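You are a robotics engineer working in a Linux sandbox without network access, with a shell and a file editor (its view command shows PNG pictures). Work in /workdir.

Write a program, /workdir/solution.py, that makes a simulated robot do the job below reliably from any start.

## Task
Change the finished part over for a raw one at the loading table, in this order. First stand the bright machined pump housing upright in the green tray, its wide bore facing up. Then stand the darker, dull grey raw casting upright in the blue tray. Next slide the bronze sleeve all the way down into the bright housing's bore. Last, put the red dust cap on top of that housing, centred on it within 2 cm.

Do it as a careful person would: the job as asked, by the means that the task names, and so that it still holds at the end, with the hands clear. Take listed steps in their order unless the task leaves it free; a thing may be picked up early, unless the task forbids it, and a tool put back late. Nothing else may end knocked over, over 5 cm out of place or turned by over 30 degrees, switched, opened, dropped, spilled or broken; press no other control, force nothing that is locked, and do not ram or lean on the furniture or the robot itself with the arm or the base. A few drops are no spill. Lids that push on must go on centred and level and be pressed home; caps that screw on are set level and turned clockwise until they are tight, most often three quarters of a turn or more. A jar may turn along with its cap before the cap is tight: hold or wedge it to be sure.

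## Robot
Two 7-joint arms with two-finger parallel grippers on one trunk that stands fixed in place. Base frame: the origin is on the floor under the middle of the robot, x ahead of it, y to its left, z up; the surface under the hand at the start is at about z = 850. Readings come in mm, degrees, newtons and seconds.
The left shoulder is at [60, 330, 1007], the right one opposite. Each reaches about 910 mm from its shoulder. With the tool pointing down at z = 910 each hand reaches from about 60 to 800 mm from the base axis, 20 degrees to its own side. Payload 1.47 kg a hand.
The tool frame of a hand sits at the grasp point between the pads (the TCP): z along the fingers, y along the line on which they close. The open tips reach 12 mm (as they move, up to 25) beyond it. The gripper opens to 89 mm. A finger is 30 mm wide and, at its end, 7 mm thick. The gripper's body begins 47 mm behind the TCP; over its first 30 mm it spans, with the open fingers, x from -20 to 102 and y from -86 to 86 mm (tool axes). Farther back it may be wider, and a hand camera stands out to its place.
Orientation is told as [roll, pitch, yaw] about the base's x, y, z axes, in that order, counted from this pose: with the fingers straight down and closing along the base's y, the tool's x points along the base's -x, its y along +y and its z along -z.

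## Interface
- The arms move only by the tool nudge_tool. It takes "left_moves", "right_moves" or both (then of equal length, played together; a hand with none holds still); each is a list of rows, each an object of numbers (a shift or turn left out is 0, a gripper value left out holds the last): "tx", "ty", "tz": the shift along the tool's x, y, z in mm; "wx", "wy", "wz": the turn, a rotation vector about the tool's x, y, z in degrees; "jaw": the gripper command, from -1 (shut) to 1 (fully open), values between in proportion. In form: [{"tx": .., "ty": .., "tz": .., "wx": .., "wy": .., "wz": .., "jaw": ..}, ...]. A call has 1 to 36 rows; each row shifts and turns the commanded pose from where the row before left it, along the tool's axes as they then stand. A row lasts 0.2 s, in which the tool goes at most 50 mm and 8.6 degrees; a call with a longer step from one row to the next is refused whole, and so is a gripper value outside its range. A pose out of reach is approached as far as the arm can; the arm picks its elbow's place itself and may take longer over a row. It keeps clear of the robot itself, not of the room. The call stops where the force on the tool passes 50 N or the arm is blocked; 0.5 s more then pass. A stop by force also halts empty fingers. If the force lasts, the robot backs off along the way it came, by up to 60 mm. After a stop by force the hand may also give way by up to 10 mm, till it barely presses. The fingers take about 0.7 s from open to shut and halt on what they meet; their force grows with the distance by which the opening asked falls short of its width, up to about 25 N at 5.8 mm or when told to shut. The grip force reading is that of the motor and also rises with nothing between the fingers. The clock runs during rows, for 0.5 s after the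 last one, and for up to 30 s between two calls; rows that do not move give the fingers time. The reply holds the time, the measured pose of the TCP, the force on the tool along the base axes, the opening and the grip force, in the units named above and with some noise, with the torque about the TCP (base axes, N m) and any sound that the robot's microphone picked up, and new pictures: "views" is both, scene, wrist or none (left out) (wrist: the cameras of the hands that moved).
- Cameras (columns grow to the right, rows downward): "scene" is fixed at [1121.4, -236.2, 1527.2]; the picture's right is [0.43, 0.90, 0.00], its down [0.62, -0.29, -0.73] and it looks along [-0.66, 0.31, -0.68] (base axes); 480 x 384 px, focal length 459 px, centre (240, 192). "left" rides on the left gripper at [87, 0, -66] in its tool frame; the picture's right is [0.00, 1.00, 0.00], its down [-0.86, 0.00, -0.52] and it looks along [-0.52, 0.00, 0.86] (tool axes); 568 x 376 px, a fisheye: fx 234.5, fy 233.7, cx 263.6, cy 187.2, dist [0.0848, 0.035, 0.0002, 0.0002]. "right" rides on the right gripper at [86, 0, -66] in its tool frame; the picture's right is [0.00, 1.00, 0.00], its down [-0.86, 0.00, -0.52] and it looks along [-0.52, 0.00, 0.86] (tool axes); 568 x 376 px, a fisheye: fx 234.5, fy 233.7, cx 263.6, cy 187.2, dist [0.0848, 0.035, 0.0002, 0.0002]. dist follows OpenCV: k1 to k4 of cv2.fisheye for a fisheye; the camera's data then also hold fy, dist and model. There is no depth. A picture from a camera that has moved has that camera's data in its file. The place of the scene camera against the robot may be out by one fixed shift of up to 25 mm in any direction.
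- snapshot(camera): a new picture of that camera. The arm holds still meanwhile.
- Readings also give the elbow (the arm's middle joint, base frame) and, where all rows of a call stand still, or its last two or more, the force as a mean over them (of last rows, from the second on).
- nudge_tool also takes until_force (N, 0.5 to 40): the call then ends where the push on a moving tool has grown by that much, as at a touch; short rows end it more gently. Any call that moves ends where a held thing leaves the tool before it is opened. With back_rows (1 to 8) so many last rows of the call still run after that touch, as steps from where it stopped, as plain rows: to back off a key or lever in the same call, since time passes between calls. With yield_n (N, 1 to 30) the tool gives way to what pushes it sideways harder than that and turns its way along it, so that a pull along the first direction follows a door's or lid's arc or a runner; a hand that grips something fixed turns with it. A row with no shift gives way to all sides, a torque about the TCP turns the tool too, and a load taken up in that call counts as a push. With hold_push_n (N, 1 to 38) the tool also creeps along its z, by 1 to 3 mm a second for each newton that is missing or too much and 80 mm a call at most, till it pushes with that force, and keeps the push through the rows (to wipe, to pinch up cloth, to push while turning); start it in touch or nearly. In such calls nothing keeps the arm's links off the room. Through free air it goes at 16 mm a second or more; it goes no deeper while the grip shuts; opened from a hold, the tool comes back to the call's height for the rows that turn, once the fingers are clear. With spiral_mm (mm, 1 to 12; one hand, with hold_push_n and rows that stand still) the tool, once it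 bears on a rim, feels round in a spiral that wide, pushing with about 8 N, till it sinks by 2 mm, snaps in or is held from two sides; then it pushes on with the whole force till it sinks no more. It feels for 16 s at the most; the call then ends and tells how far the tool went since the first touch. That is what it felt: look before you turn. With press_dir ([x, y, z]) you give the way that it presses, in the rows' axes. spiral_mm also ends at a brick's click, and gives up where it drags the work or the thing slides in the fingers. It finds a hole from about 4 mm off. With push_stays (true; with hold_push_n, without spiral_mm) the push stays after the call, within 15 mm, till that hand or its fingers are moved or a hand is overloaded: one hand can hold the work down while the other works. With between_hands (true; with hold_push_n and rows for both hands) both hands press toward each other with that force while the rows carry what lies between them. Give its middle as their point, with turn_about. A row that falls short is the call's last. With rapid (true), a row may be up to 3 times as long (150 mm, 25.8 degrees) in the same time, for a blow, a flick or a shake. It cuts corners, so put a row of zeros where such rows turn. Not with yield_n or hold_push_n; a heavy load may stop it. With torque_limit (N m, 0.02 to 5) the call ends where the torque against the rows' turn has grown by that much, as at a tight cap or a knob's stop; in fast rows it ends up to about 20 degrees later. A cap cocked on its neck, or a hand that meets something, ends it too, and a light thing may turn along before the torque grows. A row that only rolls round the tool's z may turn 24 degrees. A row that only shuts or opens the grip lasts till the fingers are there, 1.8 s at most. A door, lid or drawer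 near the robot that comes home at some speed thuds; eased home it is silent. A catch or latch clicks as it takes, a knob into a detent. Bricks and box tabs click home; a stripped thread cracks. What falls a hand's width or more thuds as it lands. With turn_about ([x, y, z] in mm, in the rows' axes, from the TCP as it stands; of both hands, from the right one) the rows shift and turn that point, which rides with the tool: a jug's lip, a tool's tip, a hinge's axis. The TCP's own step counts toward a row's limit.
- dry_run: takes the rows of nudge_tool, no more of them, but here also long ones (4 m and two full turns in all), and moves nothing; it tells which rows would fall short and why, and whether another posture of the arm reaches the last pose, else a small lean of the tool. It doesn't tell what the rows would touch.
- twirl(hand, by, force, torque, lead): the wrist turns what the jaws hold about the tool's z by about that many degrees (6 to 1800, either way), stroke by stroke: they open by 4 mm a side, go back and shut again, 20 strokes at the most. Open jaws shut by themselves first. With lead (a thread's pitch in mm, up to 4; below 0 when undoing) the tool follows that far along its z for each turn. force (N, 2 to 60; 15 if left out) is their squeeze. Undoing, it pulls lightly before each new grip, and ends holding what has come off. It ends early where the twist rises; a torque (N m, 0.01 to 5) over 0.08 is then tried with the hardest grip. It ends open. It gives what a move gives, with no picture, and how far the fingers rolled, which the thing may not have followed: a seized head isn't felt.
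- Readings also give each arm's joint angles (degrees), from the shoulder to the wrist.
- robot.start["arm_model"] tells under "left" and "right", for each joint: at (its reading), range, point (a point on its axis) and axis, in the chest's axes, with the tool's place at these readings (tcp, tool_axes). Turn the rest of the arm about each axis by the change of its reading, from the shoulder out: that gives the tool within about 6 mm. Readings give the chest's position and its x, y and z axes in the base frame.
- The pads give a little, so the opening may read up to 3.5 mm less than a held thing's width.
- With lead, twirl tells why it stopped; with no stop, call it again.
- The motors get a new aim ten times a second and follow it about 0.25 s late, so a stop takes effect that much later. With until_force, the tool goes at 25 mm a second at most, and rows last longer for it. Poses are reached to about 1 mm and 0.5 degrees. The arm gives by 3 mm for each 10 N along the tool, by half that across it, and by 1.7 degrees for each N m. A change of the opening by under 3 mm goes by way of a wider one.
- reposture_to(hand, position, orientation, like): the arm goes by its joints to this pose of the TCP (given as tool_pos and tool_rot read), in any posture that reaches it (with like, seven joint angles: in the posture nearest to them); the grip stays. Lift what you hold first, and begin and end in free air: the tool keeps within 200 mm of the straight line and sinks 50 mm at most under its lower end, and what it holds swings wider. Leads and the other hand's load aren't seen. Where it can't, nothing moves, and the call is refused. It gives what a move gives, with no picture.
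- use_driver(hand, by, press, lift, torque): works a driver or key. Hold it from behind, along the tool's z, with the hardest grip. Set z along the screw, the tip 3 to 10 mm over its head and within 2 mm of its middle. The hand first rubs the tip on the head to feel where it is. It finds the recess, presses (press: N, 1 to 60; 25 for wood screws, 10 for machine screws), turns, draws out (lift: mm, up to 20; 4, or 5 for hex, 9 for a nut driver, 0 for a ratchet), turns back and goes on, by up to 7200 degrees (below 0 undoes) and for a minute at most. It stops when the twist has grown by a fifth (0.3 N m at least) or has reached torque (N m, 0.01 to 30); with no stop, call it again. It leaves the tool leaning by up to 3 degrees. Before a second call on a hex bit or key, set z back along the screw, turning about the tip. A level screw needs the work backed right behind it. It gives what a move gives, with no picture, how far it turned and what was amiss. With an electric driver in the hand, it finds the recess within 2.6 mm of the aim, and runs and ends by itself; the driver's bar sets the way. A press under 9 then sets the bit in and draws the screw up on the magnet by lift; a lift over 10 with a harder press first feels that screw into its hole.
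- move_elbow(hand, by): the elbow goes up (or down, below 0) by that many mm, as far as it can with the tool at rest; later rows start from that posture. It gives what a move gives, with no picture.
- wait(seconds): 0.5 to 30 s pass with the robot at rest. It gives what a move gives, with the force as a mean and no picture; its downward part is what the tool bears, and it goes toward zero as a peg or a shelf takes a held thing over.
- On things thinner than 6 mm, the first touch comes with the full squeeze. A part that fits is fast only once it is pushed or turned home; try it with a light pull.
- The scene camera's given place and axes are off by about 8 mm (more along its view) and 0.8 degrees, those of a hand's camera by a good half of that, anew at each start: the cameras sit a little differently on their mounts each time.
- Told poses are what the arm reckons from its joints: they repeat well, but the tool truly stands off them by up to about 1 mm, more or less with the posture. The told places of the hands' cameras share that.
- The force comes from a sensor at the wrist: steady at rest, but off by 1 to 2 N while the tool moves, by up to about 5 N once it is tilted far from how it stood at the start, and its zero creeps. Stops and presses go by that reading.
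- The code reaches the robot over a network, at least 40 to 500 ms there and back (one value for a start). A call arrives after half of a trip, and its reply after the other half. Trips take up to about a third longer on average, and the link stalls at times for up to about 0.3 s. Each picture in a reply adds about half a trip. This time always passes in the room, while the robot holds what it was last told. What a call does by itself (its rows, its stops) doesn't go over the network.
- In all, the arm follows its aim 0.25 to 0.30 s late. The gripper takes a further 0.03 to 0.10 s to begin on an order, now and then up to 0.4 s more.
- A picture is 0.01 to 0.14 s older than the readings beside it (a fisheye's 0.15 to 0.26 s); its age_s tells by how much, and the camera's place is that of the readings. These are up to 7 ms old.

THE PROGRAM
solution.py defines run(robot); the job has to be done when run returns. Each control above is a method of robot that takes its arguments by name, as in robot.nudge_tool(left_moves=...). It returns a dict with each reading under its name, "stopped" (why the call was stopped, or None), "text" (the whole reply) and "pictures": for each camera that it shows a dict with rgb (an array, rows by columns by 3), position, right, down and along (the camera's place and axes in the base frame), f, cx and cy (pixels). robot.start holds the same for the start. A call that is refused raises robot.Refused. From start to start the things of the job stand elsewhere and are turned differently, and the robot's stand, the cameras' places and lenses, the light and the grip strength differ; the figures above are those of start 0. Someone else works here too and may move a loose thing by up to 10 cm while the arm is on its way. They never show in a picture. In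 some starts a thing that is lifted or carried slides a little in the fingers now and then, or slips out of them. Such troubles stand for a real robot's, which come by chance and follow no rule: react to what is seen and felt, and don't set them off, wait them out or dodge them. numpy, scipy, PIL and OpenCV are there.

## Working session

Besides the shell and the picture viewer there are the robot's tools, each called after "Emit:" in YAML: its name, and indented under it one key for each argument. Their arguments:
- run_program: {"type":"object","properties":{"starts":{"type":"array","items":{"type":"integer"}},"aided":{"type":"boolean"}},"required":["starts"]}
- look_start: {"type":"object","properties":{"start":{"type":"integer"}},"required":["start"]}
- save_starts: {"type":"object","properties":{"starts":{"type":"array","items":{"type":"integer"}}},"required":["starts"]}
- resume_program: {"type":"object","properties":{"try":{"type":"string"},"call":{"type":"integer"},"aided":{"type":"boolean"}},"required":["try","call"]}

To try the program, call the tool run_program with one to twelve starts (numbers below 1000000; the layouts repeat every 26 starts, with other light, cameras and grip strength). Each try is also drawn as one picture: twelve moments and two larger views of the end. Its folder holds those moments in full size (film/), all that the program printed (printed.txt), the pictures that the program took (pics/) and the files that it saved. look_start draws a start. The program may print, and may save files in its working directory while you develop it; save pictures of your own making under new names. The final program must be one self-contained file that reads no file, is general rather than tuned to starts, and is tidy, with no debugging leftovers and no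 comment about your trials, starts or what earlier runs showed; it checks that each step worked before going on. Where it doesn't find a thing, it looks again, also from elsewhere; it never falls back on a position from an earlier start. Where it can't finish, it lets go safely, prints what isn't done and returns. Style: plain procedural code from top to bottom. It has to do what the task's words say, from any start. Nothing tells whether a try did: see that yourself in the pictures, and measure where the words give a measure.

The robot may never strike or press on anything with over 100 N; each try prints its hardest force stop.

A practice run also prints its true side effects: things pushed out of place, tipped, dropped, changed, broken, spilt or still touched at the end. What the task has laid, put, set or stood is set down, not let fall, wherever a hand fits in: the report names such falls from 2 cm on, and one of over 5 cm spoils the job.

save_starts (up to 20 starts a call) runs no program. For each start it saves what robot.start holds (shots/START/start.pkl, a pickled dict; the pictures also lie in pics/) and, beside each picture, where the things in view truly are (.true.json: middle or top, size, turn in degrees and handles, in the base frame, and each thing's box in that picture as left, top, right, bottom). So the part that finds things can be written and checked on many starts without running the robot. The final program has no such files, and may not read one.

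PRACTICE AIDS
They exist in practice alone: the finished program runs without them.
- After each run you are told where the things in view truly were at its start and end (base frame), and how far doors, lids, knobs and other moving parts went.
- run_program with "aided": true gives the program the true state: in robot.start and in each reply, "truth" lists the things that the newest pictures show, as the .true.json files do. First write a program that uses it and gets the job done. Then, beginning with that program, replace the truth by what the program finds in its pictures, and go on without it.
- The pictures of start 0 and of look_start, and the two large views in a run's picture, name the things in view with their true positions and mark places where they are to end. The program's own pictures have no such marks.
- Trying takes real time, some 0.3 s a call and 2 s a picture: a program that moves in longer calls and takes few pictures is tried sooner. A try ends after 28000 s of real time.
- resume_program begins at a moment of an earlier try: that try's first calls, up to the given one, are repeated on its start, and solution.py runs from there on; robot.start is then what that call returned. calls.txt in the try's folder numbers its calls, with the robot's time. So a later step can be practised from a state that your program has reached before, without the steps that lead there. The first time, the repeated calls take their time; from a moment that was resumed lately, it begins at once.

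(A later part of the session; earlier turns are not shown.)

```bash
cd /workdir/dev && wc -l p_*.py && cat p_head.py p_see.py
```

```text
   19 p_collect.py
  136 p_find.py
   69 p_head.py
   34 p_log.py
  165 p_move.py
  175 p_plan.py
  307 p_see.py
  337 p_task.py
 1242 total
"""Change the finished pump housing over for a raw casting, then fit its sleeve and dust cap.

Lengths are in mm, angles in degrees, forces in N, all in the base frame unless said otherwise.
A hand's attitude is (heading, lean, roll): the heading is where the tool's x axis (the camera's
side) points, the lean tips the fingers toward that side, and the roll is about that axis.
"""
import cv2
import numpy as np
from scipy.optimize import least_squares
from scipy.spatial.transform import Rotation

TABLE = 850.0
TRAY_FLOOR = TABLE + 4
TRAY_RIM = TABLE + 35
TRAY_HALF = np.array([142.5, 150.0])
TRAY_WALL = 8.0

# rim: height of the round face that is looked for; circles: radii of its edges;
# spread: radius that holds the whole thing, bosses included.
THINGS = {
    'housing': dict(rim=88.0, height=88.0, circles=(37.1, 47.5), spread=65.0, jaw=50.0, width=14.0),
    'casting': dict(rim=88.0, height=88.0, circles=(33.9, 47.4), spread=65.0, jaw=50.0, width=17.0),
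    'sleeve': dict(rim=54.0, height=54.0, circles=(32.7, 37.0), spread=37.0, jaw=89.0, width=74.0),
    'cap': dict(rim=13.7, height=32.0, circles=(44.0,), spread=44.0, jaw=50.0, width=6.0),
}
TWIN = {'housing': 'casting', 'casting': 'housing'}
LUGS = np.array([35.0, 120.0, 208.0, 240.0, 305.0])
# Bearings round a housing or casting at which no boss is in the outer finger's way, with a
# cost for the narrow gaps.
WALLS = ((51.0, 0.0), (321.0, 0.0), (132.0, 15.0), (232.0, 20.0))
WORK_MIDDLE = np.array([560.0, 0.0])
WORK_HALF = 520.0

LOOKOUTS = (((520, -130), 0), ((520, 130), 0), ((430, -300), 60), ((430, 300), -60),
            ((700, -100), 0), ((700, 200), 0), ((380, -20), -90), ((380, 20), 90))
CARRY_GAP = 22.0
ENTRY_TILT = 10.0
ATTEMPTS = 7

SHOULDER = {'left': np.array([60.0, 330.0, 1007.0]), 'right': np.array([60.0, -330.0, 1007.0])}
OTHER = {'left': 'right', 'right': 'left'}
CAMERA = np.array([86.3, 0.0, -65.7])
SIGHT = np.array([-0.45, 0.0, 0.893])
UP = np.array([0.0, 0.0, 1.0])


def wrap(angle):
    return (angle + 180.0) % 360.0 - 180.0


def unit(angle):
    angle = np.radians(angle)
    return np.stack([np.cos(angle), np.sin(angle), np.zeros_like(angle)], -1)


def bearing(vector):
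    return np.degrees(np.arctan2(vector[1], vector[0]))


def flat(vector):
    return float(np.hypot(vector[0], vector[1]))


def at_height(point, z):
    return np.array([point[0], point[1], z], float)


def turned(rotation_vector):
    return Rotation.from_rotvec(rotation_vector, degrees=True).as_matrix()


# ---------------------------------------------------------------- pictures

def project(view, points):
    """Pixels at which a hand camera's view shows these points."""
    local = (np.asarray(points, float) - view['position']) @ view['axes']
    off_axis = np.hypot(local[..., 0], local[..., 1]) + 1e-9
    angle = np.arctan2(off_axis, local[..., 2])
    bent = angle * np.polyval([*view['dist'][::-1], 1.0], angle * angle) / off_axis
    return view['centre'] + view['focal'] * local[..., :2] * bent[..., None]


def sample(image, pixels):
    pixels = np.asarray(pixels, np.float32)
    rows = pixels.reshape(-1, pixels.shape[-2], 2)
    values = cv2.remap(image, rows[..., 0], rows[..., 1], cv2.INTER_LINEAR,
                       borderMode=cv2.BORDER_REPLICATE)
    return values.reshape(pixels.shape[:-1] + image.shape[2:])


def clear_of_hand(view, pixels):
    """Which pixels lie inside the picture and are not covered by the camera's own hand."""
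    rows, columns = view['free'].shape
    inside = (pixels > 2).all(-1) & (pixels[..., 0] < columns - 3) & (pixels[..., 1] < rows - 3)
    return inside & (sample(view['free'], pixels) > 0.99)


def tip_reach(opening):
    """How far the fingertips stand beyond the TCP; their links swing forward as they shut."""
    return np.sqrt(55.0 ** 2 - (opening / 2 - 9.0) ** 2) - 30.0


def free_pixels(view, tcp, axes, opening):
    """Mask of the picture that is 0 where fingers, gripper or the lens's dark edge are."""
    free = np.zeros(view['image'].shape[:2], np.uint8)
    cv2.circle(free, tuple(int(c) for c in view['centre']), int(1.25 * view['focal'][0]), 1, -1)
    tip, inner = tip_reach(opening), opening / 2 - 2
    for side in (-1, 1):
        pad = [(tip + 2, inner, inner + 12), (tip - 30, inner, inner + 18)]
        links = [(tip - 30, inner, inner + 18), (-50, min(inner, 10), 86)]
        for ends in (pad, links):
            corners = np.array([(x, side * y, z) for z, *span in ends for y in span for x in (-18, 18)])
            pixels = project(view, tcp + corners @ axes.T)
            cv2.fillConvexPoly(free, cv2.convexHull(pixels.astype(np.int32)), 0)
    free[int(project(view, tcp + axes @ [32.0, 0.0, -45.0])[1]):] = 0
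    return free.astype(np.float32)


def white_balanced(rgb):
    """The picture as floats, with the colour cast taken out by its bright grey parts."""
    image = rgb.astype(np.float32)
    pixels = image[::3, ::3].reshape(-1, 3)
    high, low = pixels.max(1), pixels.min(1)
    grey = pixels[(low > 60) & (high < 250) & (high - low < 0.3 * high)]
    if len(grey) > 200:
        image /= np.median(grey / grey.mean(1, keepdims=True), axis=0).astype(np.float32)
    return image


def colour_of(name, image):
    """Mask of the pixels that have the named colour."""
    red, green, blue = np.moveaxis(image + 4.0, -1, 0)
    if name == 'blue':
        return (blue > 1.5 * red) & (blue > 1.2 * green) & (blue > 30)
    if name == 'green':
        return (green > 1.2 * red) & (green > 1.08 * blue) & (green > 25)
    if name == 'cap':
        return (red > 1.6 * green) & (green < 1.35 * blue) & (red > 45)
    if name == 'sleeve':
        return (red > 1.45 * blue) & (green > 1.15 * blue) & (red > 1.03 * green) & (red < 2.3 * green)
    return np.maximum.reduce([red, green, blue]) < 1.35 * np.minimum.reduce([red, green, blue])


def plan_view(view, middle, half, step):
    """The picture redrawn on the level plane through middle: image, seen mask and points."""
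    ticks = np.arange(-half, half + step / 2, step)
    x, y = np.meshgrid(middle[0] + ticks, middle[1] + ticks)
    points = np.stack([x, y, np.full_like(x, middle[2])], -1)
    pixels = project(view, points)
    return sample(view['image'], pixels), clear_of_hand(view, pixels), points


def ring_kernel(radius, size, harmonic):
    y, x = np.mgrid[-size:size + 1, -size:size + 1]
    weight = np.exp(-0.5 * ((np.hypot(x, y) - radius) / 0.6) ** 2)
    return weight * np.exp(1j * harmonic * np.arctan2(y, x)) / weight.sum()


def ring_scores(view, name, middle, half, step):
    """For each point of a level plane, how well the thing's round face fits with its centre there."""
    image, seen, points = plan_view(view, middle, half + 50, step)
    shade = np.sqrt(cv2.GaussianBlur(image, (0, 0), 0.7) + 4)
    gx, gy = (cv2.Sobel(shade, cv2.CV_32F, *order, scale=1 / 8) for order in ((1, 0), (0, 1)))
    strength = (gx * gx + gy * gy).sum(-1) + (0.12 * step) ** 2
    field = ((gx + 1j * gy) ** 2).sum(-1) / strength * seen
    circles = THINGS[name]['circles']
    size = int(circles[-1] / step) + 3
    fits = []
    for radius in circles:
        kernel = ring_kernel(radius / step, size, 2)
        fits.append(cv2.filter2D(field.real.astype(np.float32), -1, kernel.real)
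                    + cv2.filter2D(field.imag.astype(np.float32), -1, kernel.imag))
    face = np.mean(circles) if len(circles) > 1 else 0.75 * circles[0]
    colour = cv2.filter2D((colour_of(name, image) & seen).astype(np.float32), -1,
                          ring_kernel(face / step, size, 0).real)
    scores = (np.mean(fits, 0) + np.min(fits, 0)) / 2 * np.clip(colour / 0.6, 0, 1)
    scores[np.abs(points - middle).max(-1) > half] = 0
    return scores, points


def best_rings(view, name, middle, half, step):
    """The three best fits of a thing's face that lie apart, each as (score, centre)."""
    scores, points = ring_scores(view, name, middle, half, step)
    found = []
    for _ in range(3):
        best = np.unravel_index(scores.argmax(), scores.shape)
        found.append((float(scores[best]), points[best]))
        scores[np.linalg.norm(points - points[best], axis=-1) < 30] = 0
    return found


def mounted(view, mount):
    """The view with its camera's place and axes put right by a shift and a turn of the mount."""
    position, axes = view['told']
    return dict(view, position=position + axes @ mount[:3], axes=axes @ turned(mount[3:]))


def upright_frame(axis):
    """The smallest turn that brings the vertical onto this axis."""
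    across = np.cross(UP, axis)
    sine = np.linalg.norm(across)
    return turned(across / max(sine, 1e-9) * np.degrees(np.arctan2(sine, axis[2])))


def circle_points(centre, frame, radius, depth, bearings):
    return centre + (np.reshape(radius, (-1, 1)) * unit(bearings) - np.reshape(depth, (-1, 1)) * UP) @ frame.T


def trace_edges(view, points, onward, span):
    """Find the edge across each point of an outline: its pixel, its normal and whether it shows."""
    pixels = project(view, points)
    tangent = project(view, onward) - pixels
    normal = tangent[:, ::-1] * [1, -1] / (np.linalg.norm(tangent, axis=1, keepdims=True) + 1e-9)
    steps = np.arange(-span - 1, span + 1.01, 0.25)
    profile = sample(view['smooth'], pixels[:, None] + steps[:, None] * normal[:, None])
    slope = np.linalg.norm(profile[:, 4:] - profile[:, :-4], axis=-1)
    peak = np.clip(slope.argmax(1), 2, slope.shape[1] - 3)
    before, top, after = (slope[np.arange(len(peak)), peak + k] for k in (-2, 0, 2))
    shift = steps[peak + 2] + 0.25 * np.clip((after - before) / (2 * top - before - after + 1e-6), -1, 1)
    shows = (top >= slope.max(1)) & (top > 7) & (np.abs(shift) < span) & clear_of_hand(view, pixels)
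    return pixels + shift[:, None] * normal, normal, shows


def face_outline(name):
    """Radius, depth and bearing of points on the edges of a thing's round face."""
    bearings = np.arange(0.0, 360.0, 4.0)
    circles = THINGS[name]['circles']
    return (np.repeat(circles, len(bearings)), np.zeros(len(circles) * len(bearings)),
            np.tile(bearings, len(circles)))


def robust(misses, scale=0.35):
    """Pixel misses with the large ones flattened, so that stray edges have little say."""
    return np.sign(misses) * scale * np.sqrt(np.log1p((misses / scale) ** 2))


def fit_face(views, outline, centre, axis=UP, play=(50.0, 1.0, 0.01), spans=(4.0, 2.5, 1.5, 1.2)):
    """Fit a round outline to the views' edges.

    play tells how far it may move sideways, along its axis and in tilt. Gives the centre, the
    axis, the circles' radii and the share of the outline in view that lies on an edge.
    """
    radius, depth, bearings = outline
    frame = upright_frame(axis)
    ring = np.unique(radius, return_inverse=True)[1]
    slack = np.array([play[0], play[0], play[1], play[2], play[2]] + [0.15] * (ring.max() + 1))

    def model(x, ahead=0.0):
        return circle_points(centre + frame @ x[:3], frame @ turned([x[3], x[4], 0.0]),
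                             radius + x[5:][ring], depth, bearings + ahead)

    def misses(x, traces):
        points = model(x)
        return np.concatenate([((project(view, points) - pixels) * normal).sum(1)[shows]
                               for view, (pixels, normal, shows) in zip(views, traces)])

    x, traces = np.zeros(len(slack)), []
    for span in spans:
        traces = [trace_edges(view, model(x), model(x, 0.5), span) for view in views]
        x = least_squares(lambda x: np.append(robust(misses(x, traces)), 0.5 * x / slack), x,
                          x_scale=np.minimum(slack, 1.0), max_nfev=25).x
    in_view = sum(clear_of_hand(view, project(view, model(x))).sum() for view in views)
    share = (np.abs(misses(x, traces)) < 0.6).sum() / max(in_view, 0.4 * len(radius) * len(views))
    return dict(centre=centre + frame @ x[:3], axis=frame @ turned([x[3], x[4], 0.0]) @ UP,
                radii=np.unique(radius) + x[5:], share=float(share))


def fit_mount(views, name, centres, level):
    """The mount's error that makes one thing's face agree in all views, and the worst view's miss."""
    outline = face_outline(name)
    radius, depth, bearings = outline
    ring = np.unique(radius, return_inverse=True)[1]
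    traces = [trace_edges(view, circle_points(centre, np.eye(3), *outline),
                          circle_points(centre, np.eye(3), radius, depth, bearings + 0.5), 1.2)
              for view, centre in zip(views, centres)]
    guess = np.concatenate([np.zeros(6), at_height(np.mean(centres, 0), level), np.zeros(ring.max() + 1)])
    slack = np.array([4, 4, 4, 0.5, 0.5, 0.5, 50, 50, 0.2] + [0.15] * (ring.max() + 1))

    def misses(x):
        points = circle_points(x[6:9], np.eye(3), radius + x[9:][ring], depth, bearings)
        return [((project(mounted(view, x[:6]), points) - pixels) * normal).sum(1)[shows]
                for view, (pixels, normal, shows) in zip(views, traces)]

    x = guess
    for scale in (10.0, 2.0, 0.5):
        x = least_squares(lambda x: np.append(robust(np.concatenate(misses(x)), scale), 2 * (x - guess) / slack),
                          x, max_nfev=30).x
    return x[:6], max(float(np.median(np.abs(miss))) for miss in misses(x))


def rough_tray(view, colour):
    """The tray-sized patch of a colour on the table, or None."""
    image, seen, points = plan_view(view, at_height(WORK_MIDDLE, TRAY_FLOOR + 12), WORK_HALF + 120, 4.0)
    size = int(2 * TRAY_HALF[0] / 4)
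    cover = cv2.blur((colour_of(colour, image) & seen).astype(np.float32), (size, size),
                     borderType=cv2.BORDER_CONSTANT)
    if cover.max() < 0.35:
        return None
    return dict(middle=at_height(points[cover > cover.max() - 0.02].mean(0), TRAY_FLOOR), axes=np.eye(3))


def fit_tray(view, colour, middle):
    """The tray's rim as seen from above it: its middle and axes, or None."""
    image, seen, points = plan_view(view, at_height(middle, TRAY_RIM), 300, 1.5)
    mask = cv2.morphologyEx((colour_of(colour, image) & seen).astype(np.uint8), cv2.MORPH_OPEN, np.ones((3, 3)))
    contours = cv2.findContours(mask, cv2.RETR_EXTERNAL, cv2.CHAIN_APPROX_NONE)[0]
    if not contours:
        return None
    contour = max(contours, key=cv2.contourArea)
    if cv2.contourArea(contour) * 1.5 ** 2 < TRAY_HALF.prod():
        return None
    columns, rows = contour[:, 0].T
    bare = cv2.erode(seen.astype(np.uint8), np.ones((7, 7)))[rows, columns] > 0
    rim = points[rows, columns][bare, :2]

    def misses(x):
        local = (rim - x[:2]) @ turned([0, 0, x[2]])[:2, :2]
        return (np.abs(local) - TRAY_HALF + 1.5 + 2.5 * np.tanh(x[3])).max(1)

    box_middle, _, box_turn = cv2.minAreaRect(points[rows, columns][:, :2].astype(np.float32))
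    best = (0.0, None)
    for turn in (box_turn, box_turn + 90):
        for shift in (np.zeros(2), *(12 * unit(turn + 90.0 * np.arange(4))[:, :2])):
            x = np.append(box_middle + shift, [turn, 0.0])
            for scale in (5.0, 1.5):
                x = least_squares(misses, x, loss='arctan', f_scale=scale, max_nfev=20).x
            on_rim = np.exp(-(misses(x) / 2.0) ** 2).sum() * 1.5 / (4 * TRAY_HALF.sum())
            if on_rim > best[0]:
                best = on_rim, x
    if best[0] < 0.45:
        return None
    return dict(middle=at_height(best[1], TRAY_FLOOR), axes=turned([0, 0, best[1][2]]))


def edge_strength(view, points, onward):
    """How strongly an edge runs along an outline at each of its points, from 0 to 1."""
    pixels = project(view, points)
    tangent = project(view, onward) - pixels
    tangent /= np.linalg.norm(tangent, axis=-1, keepdims=True) + 1e-9
    across, along = (np.square(sample(view['smooth'], pixels + step) - sample(view['smooth'], pixels - step)).sum(-1)
                     for step in (0.7 * tangent[..., ::-1] * [1, -1], 0.7 * tangent))
    return (across - along) / (across + along + 12.0 ** 2) * clear_of_hand(view, pixels)


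def part_turn(view, name, centre, axis):
    """How a housing or casting is turned about its axis, told by the five lugs on its flange."""
    frame = upright_frame(axis)
    turns = np.arange(0.0, 360.0, 1.0)
    lugs = (turns[:, None] + LUGS)[..., None]
    arc = np.linspace(-45, 45, 7)
    level = np.linspace(-4, 4, 5)
    flange = THINGS[name]['circles'][-1]

    def lug_edge(ahead):
        return centre + ((flange - 2.6) * unit(lugs) + 6.0 * unit(lugs + arc + ahead)).reshape(len(turns), -1, 3) @ frame.T

    def plain_edge(ahead):
        return centre + (flange * unit(lugs + level + ahead)).reshape(len(turns), -1, 3) @ frame.T

    scores = edge_strength(view, lug_edge(0), lug_edge(1)).mean(1)
    scores -= edge_strength(view, plain_edge(0), plain_edge(1)).mean(1)
    return float(turns[scores.argmax()])


def fin_turn(view, centre):
    """The bearing along which the fin of the dust cap runs."""
    turns = np.arange(0.0, 180.0, 2.0)
    along, across = unit(turns)[:, None], unit(turns + 90)[:, None]
    top = THINGS['cap']['height'] - THINGS['cap']['rim']
    stations = np.linspace(-16, 16, 9)[None, :, None]
    scores = np.zeros(len(turns))
    for side in (-3.0, -1.5, 1.5, 3.0):
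        for height in (0.0, top - 1.5):
            points = centre + stations * along + side * across + height * UP
            scores += edge_strength(view, points, points + along).mean(1)
    return float(turns[scores.argmax()])
```

```bash
cd /workdir/dev && cat p_move.py p_find.py
```

```text
# ---------------------------------------------------------------- arms

def axes_of(attitude):
    heading, lean, roll = attitude
    return Rotation.from_euler('ZYX', [heading, -lean, roll], degrees=True).as_matrix() @ np.diag([1.0, -1, -1])


def attitude_of(axes):
    heading, pitch, roll = Rotation.from_matrix(axes @ np.diag([1.0, -1, -1])).as_euler('ZYX', degrees=True)
    return np.array([heading, -pitch, roll])


def reading(cell, hand, name):
    return np.array(cell['reply'][hand + '_' + name], float)


def pose_in(reply, hand):
    turn = Rotation.from_euler('xyz', reply[hand + '_tool_rot'], degrees=True).as_matrix()
    return np.array(reply[hand + '_tool_pos'], float), turn @ np.diag([-1.0, 1, -1])


def tool(cell, hand):
    """The TCP and the tool's axes as last read."""
    return pose_in(cell['reply'], hand)


def outward(hand, point):
    """Bearing of a point from a shoulder: the heading at which the wrist is in mid travel."""
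    return bearing(point - SHOULDER[hand])


def heading_for(hand, tcp, axes):
    """The heading counted so that a turn between two poses keeps the wrist off its stops."""
    return outward(hand, tcp) + wrap(bearing(axes[:, 0]) - outward(hand, tcp))


def reach_to_spare(hand, tcp, axes):
    """How far a pose lies inside the arm's easy range; below 0 it is out of it."""
    along = axes[:, 2]
    flange = tcp - 247.0 * along - SHOULDER[hand]
    offset = flange - (flange @ along) * along
    stretch = np.linalg.norm(flange - 76.0 * offset / np.linalg.norm(offset))
    twist = abs(wrap(bearing(axes[:, 0]) - bearing(flange)))
    return min(643.0 - stretch, stretch - 200.0, 4 * (150.0 - twist))


def nudge(cell, hand, rows, **options):
    """Play rows of any number; gives why they were stopped, or None."""
    for first in range(0, len(rows), 36):
        cell['reply'] = cell['robot'].nudge_tool(**{hand + '_moves': rows[first:first + 36]}, **options)
        if cell['reply']['stopped']:
            return cell['reply']['stopped']
    return None


def row_of(axes, shift=np.zeros(3), turn=np.zeros(3)):
    """The row that makes a shift and a turn, both given in the base frame, for a tool with these axes."""
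    return dict(zip(('tx', 'ty', 'tz', 'wx', 'wy', 'wz'), map(float, [*(axes.T @ shift), *(axes.T @ turn)])))


def move(cell, hand, poses, pace=40.0, jaw=None, **options):
    """Go through (tcp, axes) poses at pace mm a row, with a soft start and end."""
    knots = []
    for tcp, axes in [tool(cell, hand)] + list(poses):
        knots.append([*tcp, heading_for(hand, tcp, axes), *attitude_of(axes)[1:]])
    knots = np.array(knots)
    legs = np.diff(knots, axis=0)
    durations = np.maximum(np.linalg.norm(legs[:, :3], axis=1) / pace, np.abs(legs[:, 3:]).sum(1) / 8.0)
    times = np.append(0.0, np.cumsum(durations + 1e-6))
    speeds = np.ones(int(np.ceil(times[-1])))
    if len(speeds) > 2 and 'until_force' not in options:
        speeds = np.concatenate([[0.3, 0.7], speeds[2:], [0.7, 0.3]])
    ticks = np.append(0.0, np.cumsum(speeds)) * times[-1] / speeds.sum()
    track = np.array([np.interp(ticks, times, column) for column in knots.T]).T
    rows = []
    for here, there in zip(track, track[1:]):
        axes = axes_of(here[3:])
        turn = Rotation.from_matrix(axes_of(there[3:]) @ axes.T).as_rotvec(degrees=True)
        rows.append(row_of(axes, (there - here)[:3], turn))
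    if jaw is not None:
        rows[0]['jaw'] = jaw_for(jaw)
    return nudge(cell, hand, rows, **options)


def jaw_for(opening):
    return float(np.clip(opening / 44.5 - 1.0, -1.0, 1.0))


def set_jaw(cell, hand, opening):
    """Open or shut the fingers; gives the opening at which they came to rest."""
    nudge(cell, hand, [{'jaw': jaw_for(opening)}, {'tz': 0.0}])
    return float(reading(cell, hand, 'opening'))


def tip_drop(axes, opening):
    """How far the lowest corner of the fingertips is below the TCP."""
    return -tip_reach(opening) * axes[2, 2] + 15 * abs(axes[2, 0]) + (opening / 2 + 7) * abs(axes[2, 1])


def top_of(name, thing):
    return thing['centre'][2] - THINGS[name]['rim'] + THINGS[name]['height']


def clear_height(cell):
    """Height of the TCP at which the fingers pass over everything on the table."""
    return 42.0 + max([TRAY_FLOOR + THINGS['housing']['height']]
                      + [top_of(name, thing) for name, thing in cell['things'].items()])


def travel(cell, hand, tcp, axes, jaw=None):
    """Take an empty hand to a pose by way of a height that clears everything on the table."""
    park(cell, OTHER[hand])
    go_over(cell, hand, tcp, axes, jaw)


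def go_over(cell, hand, tcp, axes, jaw=None):
    now, now_axes = tool(cell, hand)
    clear = clear_height(cell)
    poses = [(at_height(now, max(now[2], clear)), now_axes), (at_height(tcp, max(tcp[2], clear)), axes), (tcp, axes)]
    stopped = move(cell, hand, poses, jaw=jaw)
    if stopped:
        print('%s arm: %s' % (hand, stopped))
        move(cell, hand, [(tool(cell, hand)[0] + 30 * UP, tool(cell, hand)[1])])


def park(cell, hand):
    """Put a hand beside its shoulder, off the table and out of the other's way."""
    side = np.sign(SHOULDER[hand][1])
    tcp = at_height(SHOULDER[hand] + 330 * unit(45.0 * side), TABLE + 270)
    if np.linalg.norm(tool(cell, hand)[0] - tcp) > 40:
        go_over(cell, hand, tcp, axes_of([45.0 * side, 0, 0]))


def view_in(cell, reply, hand):
    """A hand camera's picture in a reply, with all that is needed to measure in it."""
    picture = reply['pictures'][hand]
    tcp, axes = pose_in(reply, hand)
    image = white_balanced(picture['rgb'])
    view = dict(hand=hand, image=image, smooth=cv2.GaussianBlur(image, (0, 0), 0.7),
                dist=list(picture['dist']), centre=np.array([picture['cx'], picture['cy']]),
                focal=np.array([picture['f'], picture['fy']]),
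                told=(tcp + axes @ CAMERA, np.array([picture[k] for k in ('right', 'down', 'along')]).T))
    view = mounted(view, cell['mount'].get(hand, np.zeros(6)))
    view['free'] = free_pixels(view, tcp, axes, reply[hand + '_opening'])
    return view


def look(cell, hand):
    nudge(cell, hand, [{'tz': 0.0}], views='wrist')
    return view_in(cell, cell['reply'], hand)


def look_at(cell, hand, target, distance, swing=0.0, leans=(25, 15, 33, 0, 42), aside=0.0):
    """A view of the target from about that distance, or None where the arm cannot get there."""
    for lean in leans:
        axes = axes_of([outward(hand, target) + swing, lean, 0])
        tcp = target - axes @ (CAMERA + distance * SIGHT + [0, aside, 0])
        sight = axes @ SIGHT
        tcp += sight * max(clear_height(cell) - tcp[2], 0.0) / sight[2]
        if reach_to_spare(hand, tcp, axes) > 5:
            travel(cell, hand, tcp, axes, jaw=89.0)
            return look(cell, hand)
    return None


# ---------------------------------------------------------------- finding things

def nearer_hand(point):
    return min(SHOULDER, key=lambda hand: flat(point - SHOULDER[hand]))


def beyond_tray(tray, points):
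    """How far points lie outside a tray's outer wall; below 0 they are inside it."""
    over = np.abs((points - tray['middle']) @ tray['axes'])[..., :2] - TRAY_HALF
    return np.linalg.norm(np.maximum(over, 0), axis=-1) + np.minimum(over.max(-1), 0)


def standing_at(cell, name, point):
    """Where the face of a thing is that stands at this point, on the table or in a tray."""
    in_tray = any(beyond_tray(tray, point) < 0 for tray in cell['trays'].values())
    return at_height(point, (TRAY_FLOOR if in_tray else TABLE) + THINGS[name]['rim'])


def along_sight(view, point, level):
    """The point at this level that the view shows in the same place."""
    ray = point - view['position']
    return view['position'] + ray * (level - view['position'][2]) / ray[2]


def likeness(name, face):
    """The share of a fitted outline that lies on edges, or 0 where its bore is not this part's.

    The housing is told from the casting by its bore, which machining has made wider.
    """
    if name in TWIN and abs(np.divide(*face['radii']) - np.divide(*THINGS[name]['circles'])) > 0.016:
        return 0.0
    return face['share']


def notice(cell, view, name, near, half, least=0.5):
    """Note where a thing stands upright within half of a point; tells whether the view shows it."""
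    for score, centre in best_rings(view, name, standing_at(cell, name, near), half, 2.0 if half > 40 else 1.0):
        if score < least:
            break
        face = fit_face([view], face_outline(name), along_sight(view, centre, standing_at(cell, name, centre)[2]))
        centre = standing_at(cell, name, face['centre'])
        DBG('notice', name, 'score %.2f share %.2f' % (score, face['share']), face['centre'], face['radii'])
        if likeness(name, face) < 0.45 or abs(face['centre'][2] - centre[2]) > 12:
            continue
        if name not in TWIN:
            cell['things'][name] = dict(centre=centre, turn=fin_turn(view, face['centre']) if name == 'cap' else 0.0)
            return True
        if face['share'] > likeness(TWIN[name], fit_face([view], face_outline(TWIN[name]), face['centre'])):
            cell['things'][name] = dict(centre=centre, turn=part_turn(view, name, face['centre'], UP))
            return True
    return False


def search(cell, wanted):
    """Look over the table from one place after another till the wanted thing or tray is known."""
    for target, swing in LOOKOUTS:
        if wanted in cell['things'] or wanted in cell['trays']:
            return True
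        target = at_height(target, TABLE)
        view = look_at(cell, nearer_hand(target), target, 420.0, swing, leans=(20, 30, 10, 40))
        if view is None:
            continue
        for colour in ('blue', 'green'):
            tray = None if colour in cell['trays'] else rough_tray(view, colour)
            if tray:
                cell['trays'][colour] = tray
        for name in THINGS:
            if name not in cell['things']:
                notice(cell, view, name, at_height(WORK_MIDDLE, TABLE), WORK_HALF, 0.7 if name == 'cap' else 0.55)
    return wanted in cell['things'] or wanted in cell['trays']


def calibrate(cell, hand):
    """Work out how a hand's camera sits on its mount, from five views of the sleeve or the cap."""
    for _ in range(3):
        names = [name for name in ('sleeve', 'cap') if search(cell, name)]
        if not names:
            return
        name = min(names, key=lambda name: flat(cell['things'][name]['centre'] - SHOULDER[hand]))
        target = cell['things'][name]['centre']
        views, centres = [], []
        for distance, swing, aside in ((190, 100, 30), (190, 0, -30), (190, -100, 0), (300, -60, 110), (300, 40, -110)):
            view = look_at(cell, hand, target, distance, swing, (0, 10, 20, 30), aside)
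            if view is None:
                continue
            score, centre = max((best_rings(view, name, target + rise * UP, 32, 1.0)[0] for rise in range(-24, 25, 6)),
                                key=lambda found: found[0])
            if score < 0.4:
                break
            views.append(view)
            centres.append(fit_face([view], face_outline(name), centre, play=(50, 8, 1.0))['centre'])
        if len(views) >= 4:
            mount, miss = fit_mount(views, name, centres, target[2])
            DBG('mount', hand, name, mount, '%.2f' % miss)
            if miss < 0.8:
                cell['mount'][hand] = mount
                return
        del cell['things'][name]
    print('The %s camera is used as it is told.' % hand)


def locate(cell, name):
    """Measure a standing thing from close above, and search for it where it has gone elsewhere."""
    for swing in (0.0, 0.0, 50.0, -50.0):
        if not search(cell, name):
            return False
        aim = cell['things'][name]['centre']
        view = look_at(cell, nearer_hand(aim), aim, 170.0, swing)
        if view is None or not notice(cell, view, name, aim, 130.0):
            del cell['things'][name]
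        elif flat(cell['things'][name]['centre'] - aim) < 40:
            return True
    return False


def locate_tray(cell, colour):
    """Measure a tray from above, and look again at what stands in it."""
    for swing in (0.0, 0.0, 40.0, -40.0):
        if not search(cell, colour):
            return False
        aim = at_height(cell['trays'][colour]['middle'], TRAY_RIM)
        hand = nearer_hand(aim)
        view = look_at(cell, hand, aim - 40 * unit(outward(hand, aim)), 300.0, swing, (25, 32, 40, 48))
        tray = view and fit_tray(view, colour, aim)
        DBG('tray', colour, tray and (tray['middle'], round(bearing(tray['axes'][:, 0]), 1)))
        if not tray:
            del cell['trays'][colour]
            continue
        cell['trays'][colour] = tray
        if flat(tray['middle'] - aim) < 50:
            for name in TWIN:
                notice(cell, view, name, tray['middle'], 130.0, 0.6)
            return True
    return False
```

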